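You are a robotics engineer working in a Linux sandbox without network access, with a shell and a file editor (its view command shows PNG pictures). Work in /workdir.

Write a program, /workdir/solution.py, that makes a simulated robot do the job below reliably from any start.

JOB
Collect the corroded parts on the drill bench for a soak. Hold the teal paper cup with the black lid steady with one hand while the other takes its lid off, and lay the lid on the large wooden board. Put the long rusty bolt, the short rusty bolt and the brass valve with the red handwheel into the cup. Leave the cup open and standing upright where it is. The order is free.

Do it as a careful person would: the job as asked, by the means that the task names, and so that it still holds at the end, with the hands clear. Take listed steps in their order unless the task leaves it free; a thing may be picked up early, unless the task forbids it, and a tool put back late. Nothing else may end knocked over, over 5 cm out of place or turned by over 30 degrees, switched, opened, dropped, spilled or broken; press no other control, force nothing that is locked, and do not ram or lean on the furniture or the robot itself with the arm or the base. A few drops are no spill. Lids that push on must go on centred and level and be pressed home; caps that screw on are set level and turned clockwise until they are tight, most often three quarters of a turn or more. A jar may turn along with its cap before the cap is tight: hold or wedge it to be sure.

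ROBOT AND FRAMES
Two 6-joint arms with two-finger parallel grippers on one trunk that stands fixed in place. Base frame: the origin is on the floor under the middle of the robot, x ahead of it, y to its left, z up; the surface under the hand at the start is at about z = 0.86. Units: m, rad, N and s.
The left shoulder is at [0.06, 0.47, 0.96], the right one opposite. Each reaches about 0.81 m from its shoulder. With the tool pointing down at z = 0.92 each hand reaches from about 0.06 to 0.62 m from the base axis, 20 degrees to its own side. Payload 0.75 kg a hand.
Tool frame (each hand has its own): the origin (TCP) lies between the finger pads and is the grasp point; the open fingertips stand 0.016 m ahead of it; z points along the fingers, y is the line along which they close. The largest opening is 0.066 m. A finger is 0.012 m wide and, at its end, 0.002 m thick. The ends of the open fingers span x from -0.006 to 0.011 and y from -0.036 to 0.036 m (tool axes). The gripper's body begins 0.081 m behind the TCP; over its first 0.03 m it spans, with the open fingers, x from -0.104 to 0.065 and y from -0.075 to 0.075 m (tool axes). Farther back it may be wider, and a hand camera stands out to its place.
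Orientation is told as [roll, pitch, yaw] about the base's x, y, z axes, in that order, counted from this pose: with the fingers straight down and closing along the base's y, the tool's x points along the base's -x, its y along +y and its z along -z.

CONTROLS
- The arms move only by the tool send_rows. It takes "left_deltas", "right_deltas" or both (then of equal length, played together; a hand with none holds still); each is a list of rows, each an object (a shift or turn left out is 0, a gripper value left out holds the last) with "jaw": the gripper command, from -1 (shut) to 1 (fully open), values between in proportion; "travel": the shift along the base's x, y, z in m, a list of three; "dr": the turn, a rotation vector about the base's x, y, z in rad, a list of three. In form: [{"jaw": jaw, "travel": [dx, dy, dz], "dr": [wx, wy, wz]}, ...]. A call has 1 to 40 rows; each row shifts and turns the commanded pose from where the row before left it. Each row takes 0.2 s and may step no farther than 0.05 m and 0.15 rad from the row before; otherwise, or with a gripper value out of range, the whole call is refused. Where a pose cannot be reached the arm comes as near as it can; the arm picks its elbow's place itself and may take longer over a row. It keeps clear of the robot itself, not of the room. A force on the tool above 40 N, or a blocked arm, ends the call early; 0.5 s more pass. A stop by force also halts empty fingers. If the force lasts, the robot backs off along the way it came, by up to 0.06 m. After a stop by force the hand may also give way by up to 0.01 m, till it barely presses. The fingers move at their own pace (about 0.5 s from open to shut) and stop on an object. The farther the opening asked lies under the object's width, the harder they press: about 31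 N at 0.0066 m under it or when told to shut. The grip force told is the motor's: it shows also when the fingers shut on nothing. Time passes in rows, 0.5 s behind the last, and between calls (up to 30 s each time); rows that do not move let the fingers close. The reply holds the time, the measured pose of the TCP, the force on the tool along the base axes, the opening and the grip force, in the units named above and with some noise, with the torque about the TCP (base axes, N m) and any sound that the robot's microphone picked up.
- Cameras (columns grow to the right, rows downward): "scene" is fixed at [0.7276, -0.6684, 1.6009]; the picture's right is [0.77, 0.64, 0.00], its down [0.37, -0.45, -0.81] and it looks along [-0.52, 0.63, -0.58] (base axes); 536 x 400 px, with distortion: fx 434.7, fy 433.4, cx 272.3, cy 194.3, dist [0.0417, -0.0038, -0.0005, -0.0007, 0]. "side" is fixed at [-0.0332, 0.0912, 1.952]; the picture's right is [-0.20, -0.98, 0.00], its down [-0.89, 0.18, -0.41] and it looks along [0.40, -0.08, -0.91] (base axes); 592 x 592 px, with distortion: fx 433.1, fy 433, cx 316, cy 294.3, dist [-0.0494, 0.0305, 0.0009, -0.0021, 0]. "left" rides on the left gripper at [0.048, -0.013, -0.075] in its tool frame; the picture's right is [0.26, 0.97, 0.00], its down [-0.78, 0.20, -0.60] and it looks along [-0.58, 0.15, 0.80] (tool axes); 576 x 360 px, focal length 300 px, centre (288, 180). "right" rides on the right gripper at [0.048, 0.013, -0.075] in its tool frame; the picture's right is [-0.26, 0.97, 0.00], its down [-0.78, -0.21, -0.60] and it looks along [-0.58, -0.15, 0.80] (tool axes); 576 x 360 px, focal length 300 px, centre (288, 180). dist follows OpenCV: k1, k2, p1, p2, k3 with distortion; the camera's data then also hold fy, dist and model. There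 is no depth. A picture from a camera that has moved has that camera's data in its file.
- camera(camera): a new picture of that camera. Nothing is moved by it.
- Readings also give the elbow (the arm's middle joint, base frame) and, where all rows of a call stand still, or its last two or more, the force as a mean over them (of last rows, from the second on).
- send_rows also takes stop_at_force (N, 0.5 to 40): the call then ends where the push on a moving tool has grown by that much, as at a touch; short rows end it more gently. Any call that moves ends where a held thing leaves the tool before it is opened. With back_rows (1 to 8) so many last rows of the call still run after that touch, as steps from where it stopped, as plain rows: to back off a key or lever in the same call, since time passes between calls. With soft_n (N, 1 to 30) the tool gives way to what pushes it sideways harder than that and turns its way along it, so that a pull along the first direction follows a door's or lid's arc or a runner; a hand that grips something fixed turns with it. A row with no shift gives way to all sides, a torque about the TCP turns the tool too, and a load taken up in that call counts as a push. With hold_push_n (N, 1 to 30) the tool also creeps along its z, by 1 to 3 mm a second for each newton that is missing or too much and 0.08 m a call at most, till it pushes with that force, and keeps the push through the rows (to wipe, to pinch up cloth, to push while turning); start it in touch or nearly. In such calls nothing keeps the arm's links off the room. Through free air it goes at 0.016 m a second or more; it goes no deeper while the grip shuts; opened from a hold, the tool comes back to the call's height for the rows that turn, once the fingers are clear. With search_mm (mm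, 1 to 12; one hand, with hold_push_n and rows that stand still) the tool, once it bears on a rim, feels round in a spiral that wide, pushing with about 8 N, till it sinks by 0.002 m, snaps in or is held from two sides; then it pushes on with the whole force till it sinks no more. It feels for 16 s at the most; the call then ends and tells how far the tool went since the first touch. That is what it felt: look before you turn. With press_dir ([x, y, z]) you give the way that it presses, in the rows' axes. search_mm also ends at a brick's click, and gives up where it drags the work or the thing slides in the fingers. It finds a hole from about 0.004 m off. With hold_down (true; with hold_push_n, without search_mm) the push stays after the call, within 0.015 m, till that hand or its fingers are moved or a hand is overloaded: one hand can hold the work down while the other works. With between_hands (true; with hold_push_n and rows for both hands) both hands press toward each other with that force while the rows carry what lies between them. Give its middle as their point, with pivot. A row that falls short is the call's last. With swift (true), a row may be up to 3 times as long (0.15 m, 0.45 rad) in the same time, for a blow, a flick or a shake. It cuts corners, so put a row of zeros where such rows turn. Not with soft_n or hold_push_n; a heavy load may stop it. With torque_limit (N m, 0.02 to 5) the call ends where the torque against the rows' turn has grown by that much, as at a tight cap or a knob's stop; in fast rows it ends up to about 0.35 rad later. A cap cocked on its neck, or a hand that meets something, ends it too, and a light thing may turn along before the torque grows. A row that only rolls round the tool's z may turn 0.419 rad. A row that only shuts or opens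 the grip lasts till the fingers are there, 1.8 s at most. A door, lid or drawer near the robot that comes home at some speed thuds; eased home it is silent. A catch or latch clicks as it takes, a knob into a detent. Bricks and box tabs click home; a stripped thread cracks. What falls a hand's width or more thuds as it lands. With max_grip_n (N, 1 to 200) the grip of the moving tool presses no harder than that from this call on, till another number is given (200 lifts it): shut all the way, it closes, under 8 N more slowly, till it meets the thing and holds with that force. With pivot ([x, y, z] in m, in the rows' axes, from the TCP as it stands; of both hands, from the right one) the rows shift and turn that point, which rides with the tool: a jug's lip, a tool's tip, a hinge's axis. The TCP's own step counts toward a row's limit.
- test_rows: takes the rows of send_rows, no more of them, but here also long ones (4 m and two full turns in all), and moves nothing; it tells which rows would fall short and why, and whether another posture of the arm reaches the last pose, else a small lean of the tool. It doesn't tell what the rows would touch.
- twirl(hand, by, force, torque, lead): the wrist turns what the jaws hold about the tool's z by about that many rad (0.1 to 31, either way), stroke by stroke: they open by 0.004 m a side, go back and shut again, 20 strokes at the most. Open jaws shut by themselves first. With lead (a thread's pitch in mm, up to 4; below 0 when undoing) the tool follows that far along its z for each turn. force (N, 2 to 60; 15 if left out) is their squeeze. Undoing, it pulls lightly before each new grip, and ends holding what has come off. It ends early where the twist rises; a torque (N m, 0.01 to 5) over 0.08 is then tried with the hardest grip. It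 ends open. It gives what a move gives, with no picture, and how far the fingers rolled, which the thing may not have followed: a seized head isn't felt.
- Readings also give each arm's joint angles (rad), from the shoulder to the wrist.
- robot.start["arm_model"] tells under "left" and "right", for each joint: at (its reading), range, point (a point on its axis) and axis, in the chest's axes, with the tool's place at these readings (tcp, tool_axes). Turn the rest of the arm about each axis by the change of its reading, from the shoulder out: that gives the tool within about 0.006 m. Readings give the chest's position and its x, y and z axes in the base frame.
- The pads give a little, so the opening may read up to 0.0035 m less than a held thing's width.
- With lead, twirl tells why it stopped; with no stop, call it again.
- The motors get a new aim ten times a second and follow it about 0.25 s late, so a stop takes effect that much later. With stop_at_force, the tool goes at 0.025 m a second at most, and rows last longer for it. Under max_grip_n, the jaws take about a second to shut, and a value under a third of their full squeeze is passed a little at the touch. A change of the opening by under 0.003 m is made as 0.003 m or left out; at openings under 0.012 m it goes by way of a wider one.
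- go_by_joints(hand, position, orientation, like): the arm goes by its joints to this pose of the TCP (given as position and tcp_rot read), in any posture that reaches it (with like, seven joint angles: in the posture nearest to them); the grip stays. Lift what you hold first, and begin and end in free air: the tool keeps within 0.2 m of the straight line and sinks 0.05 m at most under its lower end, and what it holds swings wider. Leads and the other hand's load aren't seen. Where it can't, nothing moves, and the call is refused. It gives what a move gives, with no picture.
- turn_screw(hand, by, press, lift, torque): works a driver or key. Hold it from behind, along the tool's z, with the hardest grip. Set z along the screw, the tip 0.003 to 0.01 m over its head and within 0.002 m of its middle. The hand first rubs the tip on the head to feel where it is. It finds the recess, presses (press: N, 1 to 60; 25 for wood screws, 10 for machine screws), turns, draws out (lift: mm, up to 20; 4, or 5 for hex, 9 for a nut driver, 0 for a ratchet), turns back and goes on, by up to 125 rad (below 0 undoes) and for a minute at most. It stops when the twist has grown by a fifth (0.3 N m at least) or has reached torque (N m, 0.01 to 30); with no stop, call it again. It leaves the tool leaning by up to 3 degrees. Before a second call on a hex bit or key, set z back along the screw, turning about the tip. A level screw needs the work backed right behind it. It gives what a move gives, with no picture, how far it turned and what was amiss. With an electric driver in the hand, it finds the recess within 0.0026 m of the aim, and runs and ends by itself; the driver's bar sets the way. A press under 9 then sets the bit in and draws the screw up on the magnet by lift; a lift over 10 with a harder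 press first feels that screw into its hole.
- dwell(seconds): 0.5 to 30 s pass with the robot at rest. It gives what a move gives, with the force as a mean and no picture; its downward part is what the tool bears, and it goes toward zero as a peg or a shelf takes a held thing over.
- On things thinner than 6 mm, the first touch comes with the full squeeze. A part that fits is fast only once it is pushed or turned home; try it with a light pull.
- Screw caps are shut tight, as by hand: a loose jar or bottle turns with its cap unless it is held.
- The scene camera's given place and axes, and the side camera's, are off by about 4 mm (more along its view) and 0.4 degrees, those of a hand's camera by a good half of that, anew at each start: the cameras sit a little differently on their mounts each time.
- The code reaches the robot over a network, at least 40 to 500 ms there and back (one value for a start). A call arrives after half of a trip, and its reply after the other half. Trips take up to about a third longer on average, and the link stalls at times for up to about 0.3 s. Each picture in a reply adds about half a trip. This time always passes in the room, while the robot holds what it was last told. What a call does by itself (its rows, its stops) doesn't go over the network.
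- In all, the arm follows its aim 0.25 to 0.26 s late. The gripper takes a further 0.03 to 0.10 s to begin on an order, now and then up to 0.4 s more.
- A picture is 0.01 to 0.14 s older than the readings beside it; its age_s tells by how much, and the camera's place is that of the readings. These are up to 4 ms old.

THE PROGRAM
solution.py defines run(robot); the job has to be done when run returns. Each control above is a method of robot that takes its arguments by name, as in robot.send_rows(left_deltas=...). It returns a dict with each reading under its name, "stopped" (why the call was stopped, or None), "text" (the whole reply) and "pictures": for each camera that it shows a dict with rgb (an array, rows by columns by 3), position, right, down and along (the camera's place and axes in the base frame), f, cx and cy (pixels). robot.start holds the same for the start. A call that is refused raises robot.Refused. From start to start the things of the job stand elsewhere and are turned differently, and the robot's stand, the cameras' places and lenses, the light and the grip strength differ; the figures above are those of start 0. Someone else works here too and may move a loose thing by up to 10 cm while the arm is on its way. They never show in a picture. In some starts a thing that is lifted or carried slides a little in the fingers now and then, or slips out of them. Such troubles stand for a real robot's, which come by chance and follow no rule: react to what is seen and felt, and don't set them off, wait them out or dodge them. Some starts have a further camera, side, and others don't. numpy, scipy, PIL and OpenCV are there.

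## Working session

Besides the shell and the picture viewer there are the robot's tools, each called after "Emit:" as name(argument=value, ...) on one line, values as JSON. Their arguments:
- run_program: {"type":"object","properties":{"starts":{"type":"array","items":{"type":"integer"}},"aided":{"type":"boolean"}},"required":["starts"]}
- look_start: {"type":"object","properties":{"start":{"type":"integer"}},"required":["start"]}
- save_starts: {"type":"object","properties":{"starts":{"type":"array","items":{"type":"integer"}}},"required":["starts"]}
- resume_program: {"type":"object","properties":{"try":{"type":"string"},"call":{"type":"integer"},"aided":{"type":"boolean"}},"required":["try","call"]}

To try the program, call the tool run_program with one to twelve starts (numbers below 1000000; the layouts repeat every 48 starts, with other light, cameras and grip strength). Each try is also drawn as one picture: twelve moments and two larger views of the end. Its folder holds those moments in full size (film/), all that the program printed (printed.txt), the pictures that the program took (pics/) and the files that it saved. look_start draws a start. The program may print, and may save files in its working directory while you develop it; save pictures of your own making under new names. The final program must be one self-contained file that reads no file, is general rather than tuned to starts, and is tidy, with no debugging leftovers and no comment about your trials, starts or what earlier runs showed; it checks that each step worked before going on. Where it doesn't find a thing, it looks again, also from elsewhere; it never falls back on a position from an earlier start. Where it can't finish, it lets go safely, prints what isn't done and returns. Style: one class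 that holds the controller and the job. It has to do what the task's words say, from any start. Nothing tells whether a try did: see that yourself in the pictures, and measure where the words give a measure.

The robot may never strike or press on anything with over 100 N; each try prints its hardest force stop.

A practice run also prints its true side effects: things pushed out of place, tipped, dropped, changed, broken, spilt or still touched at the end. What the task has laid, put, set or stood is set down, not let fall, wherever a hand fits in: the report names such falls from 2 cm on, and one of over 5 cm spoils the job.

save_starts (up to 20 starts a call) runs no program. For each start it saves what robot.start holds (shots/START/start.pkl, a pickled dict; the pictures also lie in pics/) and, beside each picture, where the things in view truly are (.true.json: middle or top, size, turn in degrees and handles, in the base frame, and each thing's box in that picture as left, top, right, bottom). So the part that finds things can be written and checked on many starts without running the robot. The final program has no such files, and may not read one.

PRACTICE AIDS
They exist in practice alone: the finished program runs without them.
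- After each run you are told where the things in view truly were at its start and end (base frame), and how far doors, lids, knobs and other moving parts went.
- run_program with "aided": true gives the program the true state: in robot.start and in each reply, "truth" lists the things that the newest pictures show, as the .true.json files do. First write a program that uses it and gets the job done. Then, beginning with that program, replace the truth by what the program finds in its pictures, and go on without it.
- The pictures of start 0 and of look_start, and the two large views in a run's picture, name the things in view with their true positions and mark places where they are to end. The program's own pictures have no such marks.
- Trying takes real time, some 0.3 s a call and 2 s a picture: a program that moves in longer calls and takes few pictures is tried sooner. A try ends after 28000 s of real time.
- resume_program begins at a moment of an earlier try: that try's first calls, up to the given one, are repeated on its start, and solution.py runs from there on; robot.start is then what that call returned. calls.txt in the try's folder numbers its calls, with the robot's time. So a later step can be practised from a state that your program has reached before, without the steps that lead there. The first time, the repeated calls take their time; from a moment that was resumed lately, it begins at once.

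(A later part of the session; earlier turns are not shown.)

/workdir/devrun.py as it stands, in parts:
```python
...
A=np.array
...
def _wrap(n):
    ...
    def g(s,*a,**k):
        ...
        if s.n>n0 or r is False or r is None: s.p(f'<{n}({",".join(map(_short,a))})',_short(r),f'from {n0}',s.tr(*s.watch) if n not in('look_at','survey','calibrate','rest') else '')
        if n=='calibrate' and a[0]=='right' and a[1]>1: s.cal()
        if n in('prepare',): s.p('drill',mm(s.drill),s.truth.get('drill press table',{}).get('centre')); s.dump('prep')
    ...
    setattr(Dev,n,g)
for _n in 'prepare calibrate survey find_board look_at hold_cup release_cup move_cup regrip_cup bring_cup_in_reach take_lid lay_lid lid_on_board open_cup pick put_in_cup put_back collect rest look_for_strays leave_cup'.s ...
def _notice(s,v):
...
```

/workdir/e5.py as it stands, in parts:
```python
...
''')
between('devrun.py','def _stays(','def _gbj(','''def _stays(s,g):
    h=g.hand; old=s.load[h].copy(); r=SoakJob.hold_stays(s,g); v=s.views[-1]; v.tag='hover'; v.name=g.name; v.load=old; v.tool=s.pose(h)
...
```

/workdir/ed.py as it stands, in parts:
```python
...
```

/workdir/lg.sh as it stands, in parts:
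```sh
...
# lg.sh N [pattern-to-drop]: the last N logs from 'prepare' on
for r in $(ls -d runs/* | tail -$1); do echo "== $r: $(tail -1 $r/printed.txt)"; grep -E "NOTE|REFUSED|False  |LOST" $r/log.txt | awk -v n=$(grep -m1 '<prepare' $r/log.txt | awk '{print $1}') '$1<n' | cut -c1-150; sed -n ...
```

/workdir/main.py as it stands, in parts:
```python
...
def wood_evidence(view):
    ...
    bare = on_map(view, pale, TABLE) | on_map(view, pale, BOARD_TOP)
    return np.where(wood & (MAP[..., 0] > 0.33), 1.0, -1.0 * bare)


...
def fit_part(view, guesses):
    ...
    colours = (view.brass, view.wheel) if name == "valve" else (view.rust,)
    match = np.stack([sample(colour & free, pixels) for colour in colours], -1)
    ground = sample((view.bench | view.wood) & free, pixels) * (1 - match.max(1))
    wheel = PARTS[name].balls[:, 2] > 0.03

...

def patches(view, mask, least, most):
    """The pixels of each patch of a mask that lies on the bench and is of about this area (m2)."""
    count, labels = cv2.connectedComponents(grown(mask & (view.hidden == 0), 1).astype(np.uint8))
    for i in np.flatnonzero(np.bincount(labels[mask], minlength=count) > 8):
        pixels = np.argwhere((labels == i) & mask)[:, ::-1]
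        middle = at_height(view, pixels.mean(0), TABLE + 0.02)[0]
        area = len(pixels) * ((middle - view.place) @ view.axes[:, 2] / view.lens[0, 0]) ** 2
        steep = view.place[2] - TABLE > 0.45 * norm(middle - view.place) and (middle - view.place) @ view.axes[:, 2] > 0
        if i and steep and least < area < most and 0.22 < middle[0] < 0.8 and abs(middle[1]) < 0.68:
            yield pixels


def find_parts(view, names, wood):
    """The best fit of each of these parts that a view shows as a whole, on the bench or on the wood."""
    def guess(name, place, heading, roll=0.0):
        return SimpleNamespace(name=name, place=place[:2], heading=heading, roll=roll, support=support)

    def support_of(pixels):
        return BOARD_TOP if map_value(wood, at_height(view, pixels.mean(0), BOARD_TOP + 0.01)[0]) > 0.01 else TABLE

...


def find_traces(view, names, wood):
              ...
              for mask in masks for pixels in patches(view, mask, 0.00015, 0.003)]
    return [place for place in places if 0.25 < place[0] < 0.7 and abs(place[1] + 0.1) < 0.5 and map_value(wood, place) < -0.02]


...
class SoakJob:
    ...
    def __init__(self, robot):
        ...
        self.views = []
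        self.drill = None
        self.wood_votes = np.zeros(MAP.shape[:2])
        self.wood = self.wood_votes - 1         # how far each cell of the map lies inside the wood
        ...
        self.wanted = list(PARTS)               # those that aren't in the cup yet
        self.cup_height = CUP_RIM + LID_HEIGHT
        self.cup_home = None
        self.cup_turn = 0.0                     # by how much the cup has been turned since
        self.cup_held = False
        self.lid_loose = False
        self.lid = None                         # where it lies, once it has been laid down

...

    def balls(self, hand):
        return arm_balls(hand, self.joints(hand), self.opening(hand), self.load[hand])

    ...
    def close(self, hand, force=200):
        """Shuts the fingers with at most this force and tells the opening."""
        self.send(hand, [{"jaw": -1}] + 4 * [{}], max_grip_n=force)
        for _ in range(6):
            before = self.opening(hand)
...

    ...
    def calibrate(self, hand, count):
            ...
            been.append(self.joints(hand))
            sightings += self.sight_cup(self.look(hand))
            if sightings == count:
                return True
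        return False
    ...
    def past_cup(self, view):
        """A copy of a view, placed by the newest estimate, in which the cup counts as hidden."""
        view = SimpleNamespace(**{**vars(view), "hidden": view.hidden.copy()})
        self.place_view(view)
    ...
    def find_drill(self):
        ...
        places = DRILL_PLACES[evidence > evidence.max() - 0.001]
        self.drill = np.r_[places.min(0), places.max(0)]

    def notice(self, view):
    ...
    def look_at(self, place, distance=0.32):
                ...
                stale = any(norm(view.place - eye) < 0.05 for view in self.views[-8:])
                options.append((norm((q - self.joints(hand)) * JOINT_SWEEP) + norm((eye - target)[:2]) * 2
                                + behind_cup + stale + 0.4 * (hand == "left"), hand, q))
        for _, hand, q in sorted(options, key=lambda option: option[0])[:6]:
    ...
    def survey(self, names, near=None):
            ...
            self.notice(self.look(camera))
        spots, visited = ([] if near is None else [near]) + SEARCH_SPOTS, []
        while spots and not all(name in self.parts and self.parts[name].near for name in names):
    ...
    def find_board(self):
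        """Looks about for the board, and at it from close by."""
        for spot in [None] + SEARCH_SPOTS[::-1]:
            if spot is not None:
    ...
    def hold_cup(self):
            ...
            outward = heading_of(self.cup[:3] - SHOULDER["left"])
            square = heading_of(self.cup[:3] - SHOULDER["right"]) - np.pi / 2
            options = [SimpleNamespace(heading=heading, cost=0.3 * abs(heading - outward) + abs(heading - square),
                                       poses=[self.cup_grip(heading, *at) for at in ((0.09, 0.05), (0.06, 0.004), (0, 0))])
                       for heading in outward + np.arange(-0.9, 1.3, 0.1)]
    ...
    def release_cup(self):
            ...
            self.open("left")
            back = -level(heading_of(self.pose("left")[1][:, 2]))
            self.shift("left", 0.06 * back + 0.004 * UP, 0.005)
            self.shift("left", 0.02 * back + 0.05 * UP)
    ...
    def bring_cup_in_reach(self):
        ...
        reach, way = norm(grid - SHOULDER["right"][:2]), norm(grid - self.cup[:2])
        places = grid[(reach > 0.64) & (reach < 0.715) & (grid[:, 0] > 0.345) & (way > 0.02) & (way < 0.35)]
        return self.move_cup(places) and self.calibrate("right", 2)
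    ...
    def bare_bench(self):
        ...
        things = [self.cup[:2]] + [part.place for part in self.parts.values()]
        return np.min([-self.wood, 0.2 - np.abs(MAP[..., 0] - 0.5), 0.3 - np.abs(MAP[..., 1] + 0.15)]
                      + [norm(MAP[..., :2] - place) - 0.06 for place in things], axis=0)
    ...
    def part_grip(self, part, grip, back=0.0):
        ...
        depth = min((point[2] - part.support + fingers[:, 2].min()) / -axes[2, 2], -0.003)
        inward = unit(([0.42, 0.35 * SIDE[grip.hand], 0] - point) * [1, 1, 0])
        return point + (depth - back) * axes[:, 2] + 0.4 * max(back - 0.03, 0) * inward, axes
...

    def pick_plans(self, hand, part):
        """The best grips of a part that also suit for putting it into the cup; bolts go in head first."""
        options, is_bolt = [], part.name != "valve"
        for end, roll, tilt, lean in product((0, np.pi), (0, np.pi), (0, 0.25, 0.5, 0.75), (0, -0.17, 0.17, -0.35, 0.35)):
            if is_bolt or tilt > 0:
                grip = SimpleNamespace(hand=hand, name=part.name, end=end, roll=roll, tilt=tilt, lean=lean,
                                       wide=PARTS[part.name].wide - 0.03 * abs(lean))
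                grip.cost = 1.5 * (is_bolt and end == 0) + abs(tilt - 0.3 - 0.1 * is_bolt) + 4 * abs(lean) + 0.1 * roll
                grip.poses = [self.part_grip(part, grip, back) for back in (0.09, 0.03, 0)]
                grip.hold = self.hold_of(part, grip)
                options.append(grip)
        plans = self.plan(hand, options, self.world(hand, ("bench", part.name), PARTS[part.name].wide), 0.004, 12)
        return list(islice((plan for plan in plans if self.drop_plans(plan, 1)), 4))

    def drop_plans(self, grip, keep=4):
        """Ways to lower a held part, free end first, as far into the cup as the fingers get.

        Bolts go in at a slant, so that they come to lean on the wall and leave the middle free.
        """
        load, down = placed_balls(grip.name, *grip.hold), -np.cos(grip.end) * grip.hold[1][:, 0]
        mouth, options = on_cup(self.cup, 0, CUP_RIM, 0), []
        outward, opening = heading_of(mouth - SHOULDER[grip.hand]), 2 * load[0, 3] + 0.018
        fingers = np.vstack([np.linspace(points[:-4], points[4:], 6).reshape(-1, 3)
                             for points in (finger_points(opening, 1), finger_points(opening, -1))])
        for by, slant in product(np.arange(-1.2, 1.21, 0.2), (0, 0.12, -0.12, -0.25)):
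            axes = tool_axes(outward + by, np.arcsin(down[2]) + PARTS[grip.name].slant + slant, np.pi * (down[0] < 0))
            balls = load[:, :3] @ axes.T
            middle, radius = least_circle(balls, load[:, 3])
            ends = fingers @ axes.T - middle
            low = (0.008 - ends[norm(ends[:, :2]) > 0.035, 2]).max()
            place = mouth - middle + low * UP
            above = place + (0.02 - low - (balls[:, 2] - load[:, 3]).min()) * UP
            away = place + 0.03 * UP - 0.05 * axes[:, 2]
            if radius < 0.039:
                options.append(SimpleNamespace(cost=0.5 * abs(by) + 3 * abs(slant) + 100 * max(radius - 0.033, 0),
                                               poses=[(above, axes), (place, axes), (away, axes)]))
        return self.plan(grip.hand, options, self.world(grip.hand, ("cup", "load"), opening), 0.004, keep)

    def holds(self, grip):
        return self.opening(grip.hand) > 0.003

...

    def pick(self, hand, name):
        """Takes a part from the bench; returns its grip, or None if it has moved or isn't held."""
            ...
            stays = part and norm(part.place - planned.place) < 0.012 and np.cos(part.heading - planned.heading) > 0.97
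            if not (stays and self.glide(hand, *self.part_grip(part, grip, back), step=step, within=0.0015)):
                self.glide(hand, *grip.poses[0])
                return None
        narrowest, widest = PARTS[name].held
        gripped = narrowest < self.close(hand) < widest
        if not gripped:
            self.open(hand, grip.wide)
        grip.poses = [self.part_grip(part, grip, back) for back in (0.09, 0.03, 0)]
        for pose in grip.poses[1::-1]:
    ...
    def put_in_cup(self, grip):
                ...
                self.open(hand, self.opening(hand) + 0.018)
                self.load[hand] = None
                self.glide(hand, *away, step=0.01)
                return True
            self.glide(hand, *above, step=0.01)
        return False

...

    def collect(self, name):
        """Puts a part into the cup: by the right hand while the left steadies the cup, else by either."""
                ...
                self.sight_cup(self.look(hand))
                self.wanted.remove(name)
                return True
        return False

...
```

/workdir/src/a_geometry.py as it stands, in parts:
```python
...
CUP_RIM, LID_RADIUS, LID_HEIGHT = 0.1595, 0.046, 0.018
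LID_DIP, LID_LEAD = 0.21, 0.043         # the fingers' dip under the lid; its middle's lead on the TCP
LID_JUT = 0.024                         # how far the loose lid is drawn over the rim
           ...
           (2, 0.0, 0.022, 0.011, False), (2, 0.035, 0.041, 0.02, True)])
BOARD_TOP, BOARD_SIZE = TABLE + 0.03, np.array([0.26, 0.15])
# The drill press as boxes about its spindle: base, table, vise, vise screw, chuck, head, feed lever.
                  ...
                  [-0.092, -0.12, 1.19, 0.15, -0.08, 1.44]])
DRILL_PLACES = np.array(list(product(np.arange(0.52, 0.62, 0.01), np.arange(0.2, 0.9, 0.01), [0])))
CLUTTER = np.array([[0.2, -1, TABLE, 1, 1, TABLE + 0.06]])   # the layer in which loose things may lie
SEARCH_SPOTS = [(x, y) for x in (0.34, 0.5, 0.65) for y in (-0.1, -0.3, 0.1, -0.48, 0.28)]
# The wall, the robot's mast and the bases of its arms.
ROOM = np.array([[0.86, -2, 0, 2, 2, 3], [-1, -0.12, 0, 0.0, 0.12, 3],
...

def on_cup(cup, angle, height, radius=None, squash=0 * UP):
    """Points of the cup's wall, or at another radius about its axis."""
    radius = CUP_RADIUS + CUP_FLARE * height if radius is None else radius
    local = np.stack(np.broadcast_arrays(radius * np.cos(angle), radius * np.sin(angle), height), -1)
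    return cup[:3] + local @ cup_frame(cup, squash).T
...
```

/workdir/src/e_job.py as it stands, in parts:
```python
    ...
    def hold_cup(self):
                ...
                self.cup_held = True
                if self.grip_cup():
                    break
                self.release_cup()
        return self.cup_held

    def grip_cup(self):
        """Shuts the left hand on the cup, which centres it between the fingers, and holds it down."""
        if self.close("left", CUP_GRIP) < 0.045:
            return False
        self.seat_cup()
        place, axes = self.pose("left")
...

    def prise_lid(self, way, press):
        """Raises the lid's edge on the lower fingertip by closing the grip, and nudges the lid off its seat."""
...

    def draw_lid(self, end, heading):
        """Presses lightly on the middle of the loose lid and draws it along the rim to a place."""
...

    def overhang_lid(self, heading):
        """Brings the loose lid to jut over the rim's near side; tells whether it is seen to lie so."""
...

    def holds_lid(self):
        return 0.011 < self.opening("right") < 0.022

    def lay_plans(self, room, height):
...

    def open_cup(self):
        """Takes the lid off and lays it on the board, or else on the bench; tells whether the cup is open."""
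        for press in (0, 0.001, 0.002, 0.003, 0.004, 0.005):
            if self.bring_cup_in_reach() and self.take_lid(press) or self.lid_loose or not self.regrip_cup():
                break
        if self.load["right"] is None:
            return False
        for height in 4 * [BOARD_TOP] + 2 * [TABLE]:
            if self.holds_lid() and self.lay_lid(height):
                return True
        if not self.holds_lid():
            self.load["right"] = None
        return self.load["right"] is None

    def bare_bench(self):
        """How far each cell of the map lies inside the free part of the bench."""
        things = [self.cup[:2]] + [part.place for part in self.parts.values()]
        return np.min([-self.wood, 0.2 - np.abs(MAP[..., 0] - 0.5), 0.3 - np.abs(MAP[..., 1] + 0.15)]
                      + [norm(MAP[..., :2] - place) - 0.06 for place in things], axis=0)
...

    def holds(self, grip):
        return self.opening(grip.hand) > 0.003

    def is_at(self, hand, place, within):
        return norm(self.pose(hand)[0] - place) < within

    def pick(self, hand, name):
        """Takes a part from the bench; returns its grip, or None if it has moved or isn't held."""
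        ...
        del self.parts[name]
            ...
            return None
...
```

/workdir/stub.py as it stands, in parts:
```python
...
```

```bash
cd /workdir && cat > p5.py <<'EOF'
from ed import *
between('e','    def prise_lid(self','    def draw_lid','''    def prise_lid(self, plans, press):
        """Raises the lid's edge on the lower fingertip, by closing the grip, and slides that finger under it."""
        way = self.face_lid(plans)
        if way is None:
            return False
        self.glide("right", *self.by_lid(way, 0.057, -0.009), step=0.01, within=0.0015)
        self.glide("right", *self.by_lid(way, 0.0437 - press, -0.006), step=0.004, within=0.0012)
        for opening in np.arange(0.058, 0.02, -0.004):
            self.open("right", opening)
            if self.lid_loose:
                self.open("right", max(opening - 0.008, 0.024))
                break
        for by, up in ((0.005, 0.002), (0.007, 0.001), (0.016, 0.002)):
            if self.lid_loose:
                self.shift("right", by * level(way.heading) + up * UP, 0.002)
        if not self.lid_loose:
            self.glide("right", *self.by_lid(way, 0.09, -0.009), step=0.01)
        return self.lid_loose

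''')
between('e','    def overhang_lid(self','    def holds_lid','''    def reach_under_lid(self, plans):
        """Brings a lid that lies loose on the rim to jut over its near side, and gets the lower finger under it."""
        rim = on_cup(self.cup, 0, CUP_RIM, 0)
        end, self.lid = rim - LID_JUT * level(plans[0].heading), None
        for _ in range(4):
            view = self.lid_loose and self.look_at(rim, 0.26)
            lid = find_lid(view, rim[2]) if view else None
            if lid is None or norm(lid - rim) > 0.05:
                continue
            self.lid = lid
            if norm(lid - end) < 0.008:
                way = self.face_lid(plans)
                return way and all(self.glide("right", *self.by_lid(way, radius, -0.009), step=0.006, within=0.002)
                                   for radius in (0.085, 0.05))
            self.draw_lid(end, plans[0].heading)
        return False

    def take_lid(self, press):
        """Gets the lower finger under the lid's edge and lifts the lid off in the grip."""
        plans = self.lid_plans()
        if not (plans and (self.reach_under_lid(plans) if self.lid_loose else self.prise_lid(plans, press))):
            return False
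        self.close("right", 10)
        self.shift("right", 0.04 * UP - 0.01 * level(plans[0].heading), 0.005)
        if not self.holds_lid():
            self.shift("right", 0.03 * UP)
            self.open("right")
            self.lid = on_cup(self.cup, 0, CUP_RIM, 0)
            return False
        self.load["right"] = lid_balls(LID_LEAD * UP, np.eye(3)[:, [0, 2, 1]])
        self.lid, self.cup_height = None, CUP_RIM
        return True

''')
sub('a','LID_DIP, LID_LEAD = 0.21, 0.043','LID_DIP, LID_LEAD = 0.21, 0.045')
between('e','    def open_cup(self','    def bare_bench','''    def open_cup(self):
        """Takes the lid off and lays it on the board, or else on the bench; tells whether the cup is open."""
        for press in (0, 0.001, 0.002, 0.001, 0.003, 0.002, 0.004, 0.005):
            if (self.lid_loose or self.bring_cup_in_reach()) and self.take_lid(press):
                break
            if self.lid_loose and self.lid is None:
                self.cup_height = CUP_RIM
                return True
            if not (self.lid_loose or self.regrip_cup() or self.hold_cup()):
                break
        for height in 4 * [BOARD_TOP] + 2 * [TABLE]:
            if self.holds_lid() and self.lay_lid(height):
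                break
        if not self.holds_lid():
            self.load["right"] = None
        return self.cup_height == CUP_RIM and self.load["right"] is None

''')
sub('e','''        return 0.011 < self.opening("right") < 0.022
''','''        return self.holds("right") and 0.011 < self.opening("right") < 0.022
''')
sub('e','''    def holds(self, grip):
        return self.opening(grip.hand) > 0.003

    def is_at(self, hand, place, within):
        return norm(self.pose(hand)[0] - place) < within

''','')
sub('d','''    def balls(self, hand):
''','''    def holds(self, hand):
        return self.opening(hand) > 0.003 and self.reading[f"{hand}_grasp_force"] > 3

    def is_at(self, hand, place, within):
        return norm(self.pose(hand)[0] - place) < within

    def balls(self, hand):
''')
s=open('src/e_job.py').read().replace('self.holds(grip)','self.holds(hand)'); open('src/e_job.py','w').write(s)
sub('e','''        if self.close("left", CUP_GRIP) < 0.045:
            return False
''','''        if not 0.045 < self.close("left", CUP_GRIP) < 0.063:
            self.release_cup()
            return False
''')
sub('e','''                if self.grip_cup():
                    break
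                self.release_cup()
''','''                if self.grip_cup():
                    break
''')
EOF
python p5.py; grep -h "closed l" runs/03[6-9]*/log.txt runs/04*/log.txt | sed -E 's/.*closed l \[[0-9]+,[0-9]+,([0-9]+)\].*op ([0-9.]+) ([0-9.]+).*/\1:\2:\3/' | tr '\n' ' '
```

```text
888:0.0581:12.2 889:0.0581:12.3 889:0.059:12.2 888:0.059:11.6 888:0.065:11.5 887:0.065:12.1 887:0.0583:11.3 888:0.0589:12.6 888:0.0578:12.2 887:0.0578:12.2 890:0.0585:12.1 887:0.0585:11.5 888:0.0578:11.8 888:0.0581:11.9 887:0.0577:12.0 886:0.0581:11.6 884:0.0577:11.2 888:0.0585:12.5 888:0.0585:12.1 881:0.0573:12.7 884:0.0:0.1 887:0.0585:12.6 885:0.0582:12.4 886:0.0583:12.0 888:0.0585:12.3 882:0.0614:4.7 887:0.0581:12.5 887:0.0583:13.0 887:0.0578:11.8 887:0.0581:12.3 886:0.0581:12.9 887:0.0581:12.3 886:0.0581:12.0 887:0.0577:12.4 888:0.064:13.5 886:0.064:13.2 889:0.0587:13.3 886:0.0574:12.7 889:0.0583:12.1 895:0.065:13.3 884:0.0598:13.3 
```

```bash
cd /workdir && cat > p6.py <<'EOF'
from ed import *
sub('e','''        if not 0.045 < self.close("left", CUP_GRIP) < 0.063:
''','''        if self.close("left", CUP_GRIP) < 0.045 or not self.holds("left"):
''')
# ---- the bench's edge
sub('a','np.arange(0.52, 0.62, 0.01)','np.arange(0.52, 0.67, 0.01)')
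sub('a','''CLUTTER =''','''DRILL_BACK = 0.3                        # how far its spindle stands behind the bench's front edge
CLUTTER =''')
sub('a','''SEARCH_SPOTS = [(x, y) for x in (0.34, 0.5, 0.65) for y in (-0.1, -0.3, 0.1, -0.48, 0.28)]
''','''SEARCH_SPOTS = np.array(list(product((0.08, 0.22, 0.36), (-0.1, -0.3, 0.1, -0.48, 0.28))))    # from that edge
''')
sub('b','squash=0 * UP)\n\n\ndef project','squash=0 * UP, edge=0.0)\n\n\ndef project')
sub('c','MAP[..., 0] > 0.33','MAP[..., 0] > view.edge + 0.02')
sub('c','''    match = np.stack([sample(colour & free, pixels) for colour in colours], -1)
    ground = sample((view.bench | view.wood) & free, pixels) * (1 - match.max(1))
''','''    inside = at_height(view, pixels, middle[2])[:, 0] - view.edge
    match = np.stack([sample(colour & free, pixels) * (inside > -0.025) for colour in colours], -1)
    ground = np.maximum(sample(view.bench | view.wood, pixels), inside < 0.015) * sample(free, pixels) * (1 - match.max(1))
''')
between('c','def patches(view','def find_parts','''def patches(view, mask, least, most):
    """The pixels of each patch of a mask that lies on the bench and is of about this area (m2)."""
    pixels = np.argwhere(mask & (view.hidden == 0))[:, ::-1]
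    if not len(pixels):
        return
    places = at_height(view, pixels, TABLE + 0.015)
    depths, mask = (places - view.place) @ view.axes[:, 2], np.zeros_like(mask)
    keep = (depths > 0) & (view.place[2] - TABLE > 0.45 * norm(places - view.place)) & (places[:, 0] > view.edge - 0.025)
    pixels, places, depths = pixels[keep], places[keep], depths[keep]
    mask[pixels[:, 1], pixels[:, 0]] = True
    labels = cv2.connectedComponents(grown(mask, 1).astype(np.uint8))[1][pixels[:, 1], pixels[:, 0]]
    for label in np.flatnonzero(np.bincount(labels) > 8):
        own = labels == label
        x, y, _ = places[own].mean(0)
        if least < np.sum((depths[own] / view.lens[0, 0]) ** 2) < most and view.edge < x < 0.8 and abs(y) < 0.68:
            yield pixels[own]


''')
sub('c','''    return [place for place in places if 0.25 < place[0] < 0.7 and abs(place[1] + 0.1) < 0.5 and map_value(wood, place) < -0.02]
''','''    return [place for place in places if place[0] < 0.7 and abs(place[1] + 0.1) < 0.5 and map_value(wood, place) < -0.02]
''')
sub('d','''        self.drill = None
''','''        self.drill = None                       # the least and the greatest place that it may have
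        self.edge = 0.0                         # the x of the bench's front edge
''')
sub('d','"hidden": view.hidden.copy()})','"hidden": view.hidden.copy(), "edge": self.edge})')
sub('d','''        self.drill = np.r_[places.min(0), places.max(0)]
''','''        self.drill, self.edge = np.r_[places.min(0), places.max(0)], places[:, 0].mean() - DRILL_BACK
''')
sub('d','[near]) + SEARCH_SPOTS, []','[near]) + list(SEARCH_SPOTS + [self.edge, 0]), []')
sub('d','for spot in [None] + SEARCH_SPOTS[::-1]:','for spot in [None, *(SEARCH_SPOTS[::-1] + [self.edge, 0])]:')
sub('e','(grid[:, 0] > 0.345)','(grid[:, 0] > self.edge + 0.06)')
sub('e','0.2 - np.abs(MAP[..., 0] - 0.5), 0.3','0.2 - np.abs(MAP[..., 0] - self.edge - 0.22), 0.3')
sub('e','unit(([0.42, 0.35 * SIDE[grip.hand], 0] - point)','unit(([self.edge + 0.2, 0.2 * SIDE[grip.hand], 0] - point)')
# ---- closing after a stop
sub('d','''        self.send(hand, [{"jaw": -1}] + 4 * [{}], max_grip_n=force)
''','''        any(self.send(hand, [{"jaw": -1}] + 4 * [{}], max_grip_n=force) for _ in range(2))
''')
# ---- the cup's heading
sub('e','''            square = heading_of(self.cup[:3] - SHOULDER["right"]) - np.pi / 2
            options = [SimpleNamespace(heading=heading, cost=0.3 * abs(heading - outward) + abs(heading - square),
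''','''            best = self.cup_heading or heading_of(self.cup[:3] - SHOULDER["right"]) - np.pi / 2
            options = [SimpleNamespace(heading=heading, cost=0.3 * abs(heading - outward) + abs(heading - best),
''')
sub('e','''            back = -level(heading_of(self.pose("left")[1][:, 2]))
''','''            self.cup_heading = heading_of(self.pose("left")[1][:, 2])
            back = -level(self.cup_heading)
''')
sub('d','''        self.cup_held = False
''','''        self.cup_heading = None                 # that of the left hand when it let go of the cup
        self.cup_held = False
''')
EOF
python p6.py; sed -n '/^# Each part/,/^BOARD_TOP/p' src/a_geometry.py | head -3; for s in 0 4 6 10 17 20 24 26 32 36 37 39 44 46 47 11; do python - <<EOF
import json,glob
T={}
for f in glob.glob('/workdir/shots/$s/**/*.true.json',recursive=True):
    d=json.load(open(f)); d=d if isinstance(d,list) else d.get('things',d)
    for t in d: T[t['name']]=t
print($s,[round(x*1000) for x in T['paper coffee cup']['centre'][:2]] if 'paper coffee cup' in T else None,end='; ')
EOF
done
```

```text
# Each part: how far from its middle it is gripped; the opening to take it with; the openings at which
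# it is held; the rolls about its length at which it can rest; the slant at which it goes into the cup;
# its shape as balls (x, y, z, radius) and as drums (axis, from, to, radius, whether reddish).
0 [369, 180]; 4 [474, 148]; 6 [383, 197]; 10 [452, 321]; 17 [519, 320]; 20 [468, 200]; 24 [449, 188]; 26 [406, 306]; 32 [431, 272]; 36 [438, 166]; 37 [433, 378]; 39 [438, 352]; 44 [394, 248]; 46 [377, 189]; 47 [322, 215]; 11 [394, 173]; 
```

```bash
cd /workdir && cat > p7.py <<'EOF'
from ed import *
between('a','# Each part: how far','BOARD_TOP, BOARD_SIZE','''# The parts, in the order in which they go in: how far from its middle each is gripped; the opening to take
# it with; the openings at which it is held; the rolls about its length at which it can rest; its place in
# the cup, with x toward the valve's wheel; its shape as balls (x, y, z, radius) and as drums (axis, from,
# to, radius, whether reddish). Each lies along its x, a bolt's head foremost.
PARTS = {"valve": SimpleNamespace(
    grip=0.024, wide=0.052, held=(0.022, 0.04), rolls=[0, 1.44, np.pi], spot=np.zeros(3),
    balls=np.array([(-0.022, 0, 0, 0.0155), (-0.008, 0, 0, 0.013), (0.008, 0, 0, 0.013), (0.022, 0, 0, 0.0155),
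                    (0, 0, 0.017, 0.011)]
                   + [(0.0175 * np.cos(a), 0.0175 * np.sin(a), 0.038, 0.003) for a in np.arange(16) * np.pi / 8]),
    drums=[(0, -0.035, -0.022, 0.016, False), (0, 0.022, 0.035, 0.016, False), (0, -0.03, 0.03, 0.012, False),
           (2, 0.0, 0.022, 0.011, False), (2, 0.035, 0.041, 0.02, True)])}
PARTS.update({name: SimpleNamespace(
    grip=half - 0.026, wide=0.034, held=(0.006, 0.024), rolls=[0], spot=np.array([0.005, 0.02 * side, 0]),
    balls=np.array([(x, 0, 0, 0.006) for x in np.linspace(0.005 - half, half - 0.011, count)]
                   + [(half - 0.007, 0, 0.001, 0.0095)]),
    drums=[(0, -half, half, 0.006, True), (0, half - 0.008, half, 0.0103, True)])
    for name, half, count, side in (("long bolt", 0.054, 16, 1), ("short bolt", 0.039, 11, -1))})
''')
between('e','    def pick_plans(self','    def pick(self','''    def pick_plans(self, hand, part):
        """The best grips of a part that also suit for putting it into the cup; bolts go in thread first."""
        options, is_bolt = [], part.name != "valve"
        for end, roll, tilt, lean in product((0, np.pi), (0, np.pi), (0, 0.25, 0.5, 0.75), (0, -0.17, 0.17, -0.35, 0.35)):
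            if is_bolt or tilt > 0:
                grip = SimpleNamespace(hand=hand, name=part.name, end=end, roll=roll, tilt=tilt, lean=lean,
                                       wide=PARTS[part.name].wide - 0.03 * abs(lean))
                tried = sum((hand, part.name, end) == (old.hand, old.name, old.end) and abs(tilt - old.tilt) < 0.2
                            for old in self.missed)
                grip.cost = 0.8 * (is_bolt and end > 0) + abs(tilt - 0.3) + 4 * abs(lean) + 0.1 * roll + 0.5 * tried
                grip.poses = [self.part_grip(part, grip, back) for back in (0.09, 0.03, 0)]
                grip.hold = self.hold_of(part, grip)
                options.append(grip)
        plans = self.plan(hand, options, self.world(hand, ("bench", part.name), PARTS[part.name].wide), 0.004, 12)
        return list(islice((plan for plan in plans if self.drop_plans(plan, 1)), 4))

    def drop_plans(self, grip, keep=4):
        """Ways to lower a held part, upright and free end first, as far into the cup as the fingers get.

        The valve goes down the middle to the bottom, and the bolts into the gaps on either side of its stem.
        """
        load, down = placed_balls(grip.name, *grip.hold), -np.cos(grip.end) * grip.hold[1][:, 0]
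        mouth, spot = on_cup(self.cup, 0, CUP_RIM, 0), about_z(self.wheel) @ PARTS[grip.name].spot
        outward, opening = heading_of(mouth - SHOULDER[grip.hand]), 2 * load[0, 3] + 0.018
        fingers = np.vstack([np.linspace(points[:-4], points[4:], 6).reshape(-1, 3)
                             for points in (finger_points(opening, 1), finger_points(opening, -1))])
        options = []
        for by, slant in product(np.arange(-1.2, 1.21, 0.2), (0, 0.1, -0.1, 0.2, -0.2)):
            axes = tool_axes(outward + by, np.arcsin(down[2]) + slant, np.pi * (down[0] < 0))
            balls = load[:, :3] @ axes.T
            middle, radius = least_circle(balls, load[:, 3])
            aside = spot * min((0.033 - radius) / (norm(spot) + 1e-9), 1) - middle
            ends = fingers @ axes.T + aside
            low = (0.008 - ends[norm(ends[:, :2]) > 0.035, 2]).max()
            place = mouth + aside + low * UP
            above = place + (0.02 - low - (balls[:, 2] - load[:, 3]).min()) * UP
            away = place + 0.03 * UP - 0.05 * axes[:, 2]
            if radius < 0.039:
                options.append(SimpleNamespace(cost=0.5 * abs(by) + 6 * abs(slant) + 100 * max(radius - 0.033, 0),
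                                               poses=[(above, axes), (place, axes), (away, axes)]))
        return self.plan(grip.hand, options, self.world(grip.hand, ("cup", "load"), opening), 0.004, keep)

''')
sub('e','''        if not gripped:
            self.open(hand, grip.wide)
''','''        if not (gripped and self.holds(hand)):
            self.missed.append(grip)
            self.open(hand, grip.wide)
''')
sub('e','''            if not (stays and self.glide(hand, *self.part_grip(part, grip, back), step=step, within=0.0015)):
''','''            if not (stays and self.glide(hand, *self.part_grip(part, grip, back), step=step, within=0.0015)):
                self.missed += [grip] * bool(stays)
''')
sub('e','''                self.load[hand] = None
                self.glide(hand, *away, step=0.01)
''','''                self.load[hand] = None
                if grip.name == "valve":
                    self.wheel = heading_of(inside[1] @ grip.hold[1][:, 2])
                self.glide(hand, *away, step=0.01)
''')
sub('e','''                self.sight_cup(self.look(hand))
                self.wanted.remove(name)
''','''                self.wanted.remove(name)
                self.look_into_cup()
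''')
sub('e','''    def collect(self''','''    def look_into_cup(self):
        view = self.look_at(on_cup(self.cup, 0, CUP_RIM - 0.03, 0), 0.2)
        if view:
            self.sight_cup(view)
        return view

    def collect(self''')
sub('d','''        self.cup_height = CUP_RIM + LID_HEIGHT
''','''        self.missed = []                        # the grips that have failed
        self.wheel = 0.0                        # the heading of the valve's wheel in the cup
        self.cup_height = CUP_RIM + LID_HEIGHT
''')
sub('d','norm((eye - target)[:2]) * 2\n','0.7 * norm((eye - target)[:2]) / distance\n')
sub('devrun.py','look_for_strays leave_cup','look_for_strays leave_cup look_into_cup draw_lid')
sub('devrun.py',"        if n=='calibrate' and","        if n=='look_into_cup': s.p('INCUP',s.views[-1].n,round(np.degrees(s.wheel)),*[k[0]+mm((A(s.truth[k]['centre'])-s.truth['cup']['centre']+[0,0,.941])@about_z(s.wheel))+f\"y{s.truth[k]['yaw']:.0f}t{s.truth[k]['tilt']}\" for k in PARTS if k not in s.wanted and k in s.truth])\n        if n=='calibrate' and")
EOF
python p7.py; sed -i 's/|<calibrate|notice}/|<calibrate|notice|<look_into}/' lg.sh; cat kin.py | head -40; cp stub.py solution.py; python -c "import devrun"
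```

```text
"""offline: planning only, on an ideal kinematic robot with the true places"""
from devrun import *
import vis,lib
from t16 import tdrill
from dv import NAMES
class Fake:
    class Refused(Exception): pass
class Kin(SoakJob):
    def __init__(s,n):
        s.d,s.T=vis.load(n); r=Fake(); r.start=s.d; s.q={h:lib.q6(h,s.d[h+'_joint angles']) for h in SIDE}; s.op={h:WIDE for h in SIDE}
        s.log=[]; s.dist=0; s.moves=0; s.next=None
        super().__init__(r); s.q0=dict(s.q)
    def read_joints(s,h): return s.q[h]
    def opening(s,h): return s.op[h]
    def swing(s,h,goal):
        w=s.route(h,goal)
        if w is None: s.log.append('noroute-'+h[0]); return False
        for q in w: s.dist+=norm((q-s.q[h])*JOINT_SWEEP); s.q[h]=q; s.moves+=1
        return True
    def follow(s,h,path,**k): s.q[h]=path[-1]; return True
    def glide(s,h,*a,**k):
        ok=super().glide(h,*a,**k)
        if not ok: s.log.append('GLIDEFAIL-'+h[0])
        return ok
    def open(s,h,o=WIDE):
        s.op[h]=o
        if h=='right' and o<.04: s.lid_loose=True
    def close(s,h,f=200): s.op[h]=.06 if (h=='left' and f<100) else .0155 if f==10 else .023; return s.op[h]
    def look(s,c,picture=None):
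        if picture is not None: return super().look(c,picture)
        v=SimpleNamespace(hand=c if c in SIDE else None,place=camera_pose(c,s.q[c],np.zeros(12))[0] if c in SIDE else np.zeros(3),fake=1); return v
    def sight_cup(s,v):
        c=A(s.cup[:2] if s.cup_home is not None else s.T['paper coffee cup']['centre'][:2]); p,R=camera_pose(v.hand,s.q[v.hand],np.zeros(12)); l=(np.r_[c,.94]-p)@R
        if not(0<l[2]<.5 and abs(l[0])<.8*l[2] and abs(l[1])<.7*l[2]): s.log.append('BLIND-'+v.hand[0]); return False
        s.state[CUP_STATE]=[*(s.cup[:2] if s.cup_home is not None else s.T['paper coffee cup']['centre'][:2]),CUP_FOOT,0,0]; s.doubt*=.3; return True
    def calibrate_camera(s,h): pass
    def find_drill(s):
        super().find_drill(); t=tdrill(s.T)
        if t is not None and s.moves: s.drill=np.r_[t-.01,0,t+.01,0]
    def notice(s,v):
```

```bash
cd /workdir && ls && wc -l src/* && cat stub.py devrun.py lg.sh ed.py
```

```text
__pycache__
bundle.pkl
crop.py
devrun.py
dots.pkl
dv.py
e1.py
e2.py
e3.py
e4.py
e5.py
e6.py
ed.py
exp.py
fing.py
fing2.py
fitcone.py
k0.txt
k1.txt
kin.py
lg.sh
lib.py
lv.py
main.py
mont.py
old_e_job_push.py
p1.py
p2.py
p3.py
p4.py
p5.py
p6.py
p7.py
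pics
runs
shots
solution.py
src
start0
stub.py
summ.py
t1.py
t10.py
t11.py
t12.py
t13.py
t14.py
t15.py
t16.py
t17.py
t18.py
t19.py
t2.py
t20.py
t21.py
t22.py
t23.py
t24.py
t25.py
t26.py
t27.py
t28.py
t29.py
t3.py
t30.py
t31.py
t32.py
t33.py
t34.py
t35.py
t36.py
t37.py
t38.py
t4.py
t41.py
t42.py
t43.py
t5.py
t50.py
t51.py
t52.py
t53.py
t6.py
t7.py
t8.py
t9.py
top.py
view
vis.py
vl.py
vv.py
  314 src/a_geometry.py
  229 src/b_vision.py
  211 src/c_things.py
  472 src/d_controller.py
  498 src/e_job.py
    4 src/z_run.py
 1728 total
import sys; sys.path.insert(0,'/workdir')
import devrun
def run(robot): devrun.main(robot)
"""dev wrapper: builds the program from src/ and adds logging against the truth"""
import glob,pickle,time,traceback,sys
exec(compile(''.join(open(f).read() for f in sorted(glob.glob('/workdir/src/[a-y]_*.py'))),'/workdir/main.py','exec'))
open('/workdir/main.py','w').write(''.join(open(f).read() for f in sorted(glob.glob('/workdir/src/[a-z]_*.py'))))
np.set_printoptions(precision=4,suppress=True,linewidth=220)
A=np.array
SHORT={'paper coffee cup':'cup','cup lid':'lid','oak board':'board','long rusty bolt':'long bolt','short rusty bolt':'short bolt','tarnished brass valve':'valve'}
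def mm(v): return str((A(v)*1000).round(0).astype(int).tolist()).replace(' ','')
class Dev(SoakJob):
    def __init__(s,robot):
        s.truth={}; s.n=0; s.depth=0; s.keep=[]; s.watch=()
        if 'pictures' not in robot.start or 'scene' not in robot.start['pictures']: robot.start['pictures']={'scene':None,'side':None}
        s.take(robot.start); super().__init__(robot)
    def take(s,r):
        for t in r.get('truth',[]): s.truth[SHORT.get(t['name'],t['name'])]=t
    def p(s,*a):
        with open('log.txt','a') as f: print(f"{s.n:3d} {s.reading['time']:5.0f}"+' '*s.depth,*a,file=f)
    def tr(s,*names): return ' '.join(f"{n}{mm(s.truth[n]['centre'])}y{s.truth[n]['yaw']:.0f}t{s.truth[n]['tilt']}" for n in names or ('cup','lid') if n in s.truth)
    def show(s,h,tag=''):
        p,R=s.pose(h); s.p(tag,h[0],mm(p),'F',np.round(s.reading[h+'_contact_force'],0),'op',s.opening(h),s.reading[h+'_grasp_force'],s.tr(*s.watch))
    def call(s,control,**k):
        try: r=super().call(control,**k)
        except s.robot.Refused as e: s.p('REFUSED',control,e,*([np.degrees(s.joints(k['hand'])).round(),np.degrees(np.delete(k['like'],2)*joint_signs(k['hand'])).round()] if 'hand' in k else [])); raise
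        s.n+=1; s.take(r)
        extra=[l for l in r['text'].split('\n') if not l.startswith(('left_','right_','time','chest','stops so far')) and 'joints allow' not in l and control!='camera']
        if extra or r['stopped']: s.p('NOTE',control,(r['stopped'] or '')[:50],[e[:50] for e in extra if 'stopped' not in e],*([mm(s.pose(k['hand'])[0]),np.degrees(s.joints(k['hand'])).round(),s.reading[k['hand']+'_contact_force']] if 'hand' in k else []))
        s.track(control)
        return r
    def track(s,control):
        name=s.watch[1] if len(s.watch)>1 else 'lid'; t=s.truth.get(name)
        for h in SIDE:
            if t and s.opening(h)<.034 and s.reading[h+'_grasp_force']>5:
                p,R=s.pose(h); c=(A(t['centre'])-p)@R
                if norm(c)<.1 and (getattr(s,'inhand',None) is None or norm(c-s.inhand)>.009): s.inhand=c; s.p('inhand',name,control,mm(c),'op',s.opening(h),s.reading[h+'_grasp_force'],'dip',round(np.degrees(np.arcsin(-R[2,2]))),'xup',round(R[2,0],2),'t',t['tilt'])
    def look(s,camera,picture=None):
        v=super().look(camera,picture); v.camera=camera; v.n=s.n; v.truth=dict(s.truth); return v
    def sight_cup(s,v):
        ok=super().sight_cup(v); s.p('sight',v.camera,ok,getattr(v,'cup_moved',''),round(getattr(v,'flattened',0),2),mm(on_cup(s.cup,0,.0785,0)),np.degrees(s.cup[3:]).round(1),s.tr('cup')); return ok
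    def cal(s):
        for h in SIDE:
            e=s.errors(h); sd=np.sqrt(np.diag(s.doubt))[ARM_STATE[h]]; s.p('cal',h,np.degrees(e[:6]).round(2),(e[6:9]*1000).round(1),'sd',np.degrees(sd[:6]).round(2),(sd[6:9]*1000).round(1))
    def dump(s,name='snap'):
        d={k:v for k,v in vars(s).items() if k not in('robot','views','keep') and not callable(v)}; d['reading']={k:v for k,v in s.reading.items() if k!='pictures'}
        pickle.dump(d,open(name+'.pkl','wb'))
    def restore(s,path):
        d=pickle.load(open(path,'rb')); d.pop('reading'); vars(s).update(d)
    def dump_views(s):
        for v in s.views: s.place_view(v)
        pickle.dump(s.colours,open('colours.pkl','wb'))
        pickle.dump([{k:(x.astype(np.uint8) if k=='rgb' else x) for k,x in vars(v).items() if k not in('light','red','blue','teal','bench','wood','grey','rust','brass','wheel')} for v in s.views],open('views.pkl','wb'))
def _short(x):
    if isinstance(x,SimpleNamespace): return '{'+' '.join(f'{k}={v:.2f}' for k,v in vars(x).items() if k in('end','roll','tilt','lean','heading') )+'}' if not hasattr(x,'rgb') else 'view'
    if isinstance(x,np.ndarray): return mm(x) if x.size<4 else '..'
    return '' if callable(x) else str(x)
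def _wrap(n):
    f=getattr(SoakJob,n)
    def g(s,*a,**k):
        if n=='pick': s.watch=('cup',a[1])
        elif n in('take_lid','lay_lid','hold_cup','move_cup'): s.watch=()
        s.depth+=1; t0=time.process_time(); n0=s.n
        try: r=f(s,*a,**k)
        finally: s.depth-=1
        if s.n>n0 or r is False or r is None: s.p(f'<{n}({",".join(map(_short,a))})',_short(r),f'from {n0}',s.tr(*s.watch) if n not in('look_at','survey','calibrate','rest') else '')
        if n=='look_into_cup': s.p('INCUP',s.views[-1].n,round(np.degrees(s.wheel)),*[k[0]+mm((A(s.truth[k]['centre'])-s.truth['cup']['centre']+[0,0,.941])@about_z(s.wheel))+f"y{s.truth[k]['yaw']:.0f}t{s.truth[k]['tilt']}" for k in PARTS if k not in s.wanted and k in s.truth])
        if n=='calibrate' and a[0]=='right' and a[1]>1: s.cal()
        if n in('prepare',): s.p('drill',mm(s.drill),s.truth.get('drill press table',{}).get('centre')); s.dump('prep')
        if n in('hold_cup','bring_cup_in_reach','open_cup','collect') and s.n>n0: s.dump(f'snap{s.n}')
        return r
    setattr(Dev,n,g)
for _n in 'prepare calibrate survey find_board look_at hold_cup release_cup move_cup regrip_cup bring_cup_in_reach take_lid lay_lid lid_on_board open_cup pick put_in_cup put_back collect rest look_for_strays leave_cup look_into_cup draw_lid'.split(): _wrap(_n)
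def _notice(s,v):
    old=dict(s.parts); SoakJob.notice(s,v); out=[]
    for n in PARTS:
        p=s.parts.get(n); t=s.truth.get(n)
        if p is not old.get(n):
            if p is None: out.append(n[0]+':LOST'); continue
            a=(np.degrees(p.heading)-t['yaw'])%360-180 if t else 0
            if n=='valve': a=(a+90)%180-90
            out.append(f"{n[0]}:{mm(p.place-t['centre'][:2]) if t else '?'}{a:.0f}d"+(f' r{p.roll:.0f}' if p.roll else '')+f' f{p.found:.2f}m{p.missed:.2f}b{p.beside:.2f}c{p.clear:.2f}')
    v.noticed=(s.cup,s.cup_height,old); s.p('notice',v.camera,f'w{s.wood.max():.3f}',*out)
Dev.notice=_notice
def _stays(s,g):
    h=g.hand; old=s.load[h].copy(); r=SoakJob.hold_stays(s,g); v=s.views[-1]; v.tag='hover'; v.name=g.name; v.load=old; v.tool=s.pose(h)
    s.p('hover' if r else 'SLID',g.name,mm(norm(s.load[h]-old).max()),'dip',np.degrees(np.arcsin(-np.cos(g.end)*g.hold[1][2,0])).round(),'q',np.degrees(s.joints(h)[2:5]).round(),'F',norm(s.reading[h+'_contact_force']).round())
    return r
Dev.hold_stays=_stays
def _gbj(s,h,q):
    if s.load[h] is not None:
        xs=[(lambda p,R,_:(p+R@s.load[h][:,:3].mean(0)))(*forward(h,k)) for k in np.linspace(s.joints(h),q,8)]; k=min(xs,key=lambda p:p[0])
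        if k[0]<.30: s.p('OFFBENCH',mm(k))
    return SoakJob.go_by_joints(s,h,q)
Dev.go_by_joints=_gbj
def _close(s,h,*a):
    r=SoakJob.close(s,h,*a); s.show(h,'closed'); return r
Dev.close=_close
def main(robot,f=None):
    j=Dev(robot)
    try: (f or Dev.work)(j)
    except Exception: j.p(traceback.format_exc()); raise
    finally: j.p('END',j.wanted,f'cpu{time.process_time():.0f}',j.tr('cup','lid',*PARTS)); j.dump_views()
#!/bin/bash
# lg.sh N [pattern-to-drop]: the last N logs from 'prepare' on
for r in $(ls -d runs/* | tail -$1); do echo "== $r: $(tail -1 $r/printed.txt)"; grep -E "NOTE|REFUSED|False  |LOST" $r/log.txt | awk -v n=$(grep -m1 '<prepare' $r/log.txt | awk '{print $1}') '$1<n' | cut -c1-150; sed -n '/<prepare/,$p' $r/log.txt | grep -vE "${2:-<rest|<look_at|notice [a-z]* w0.[0-9]*$|sight [a-z]* True False|<collect|drill|<survey\(\[\]|<release|<open_cup|<leave|<prepare|closed l|<regrip|^ *[0-9]+ +[0-9]+ +cal |REFUSED|closed r|<calibrate|notice|<look_into}" | sed -E 's/ f[01]\.[0-9]+m[01]\.[0-9]+b[01]\.[0-9]+c[01]\.[0-9]+//g; s/ w0\.[0-9]+//; s/,\{end[^}]*\}//; s/ from [0-9]+//; s/  +/ /g' | cut -c1-${W:-170}; done
def sub(f,a,b):
    f='/workdir/src/'+{'a':'a_geometry.py','b':'b_vision.py','c':'c_things.py','d':'d_controller.py','e':'e_job.py','z':'z_run.py'}[f] if len(f)==1 else f
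    s=open(f).read(); assert s.count(a)==1,(f,s.count(a),a); open(f,'w').write(s.replace(a,b))
def between(f,a,z,b):
    f='/workdir/src/'+{'a':'a_geometry.py','b':'b_vision.py','c':'c_things.py','d':'d_controller.py','e':'e_job.py','z':'z_run.py'}[f] if len(f)==1 else f
    s=open(f).read(); assert s.count(a)==1,(f,s.count(a),a); i=s.index(a); k=s.index(z,i) if z else len(s); open(f,'w').write(s[:i]+b+s[k:])
```

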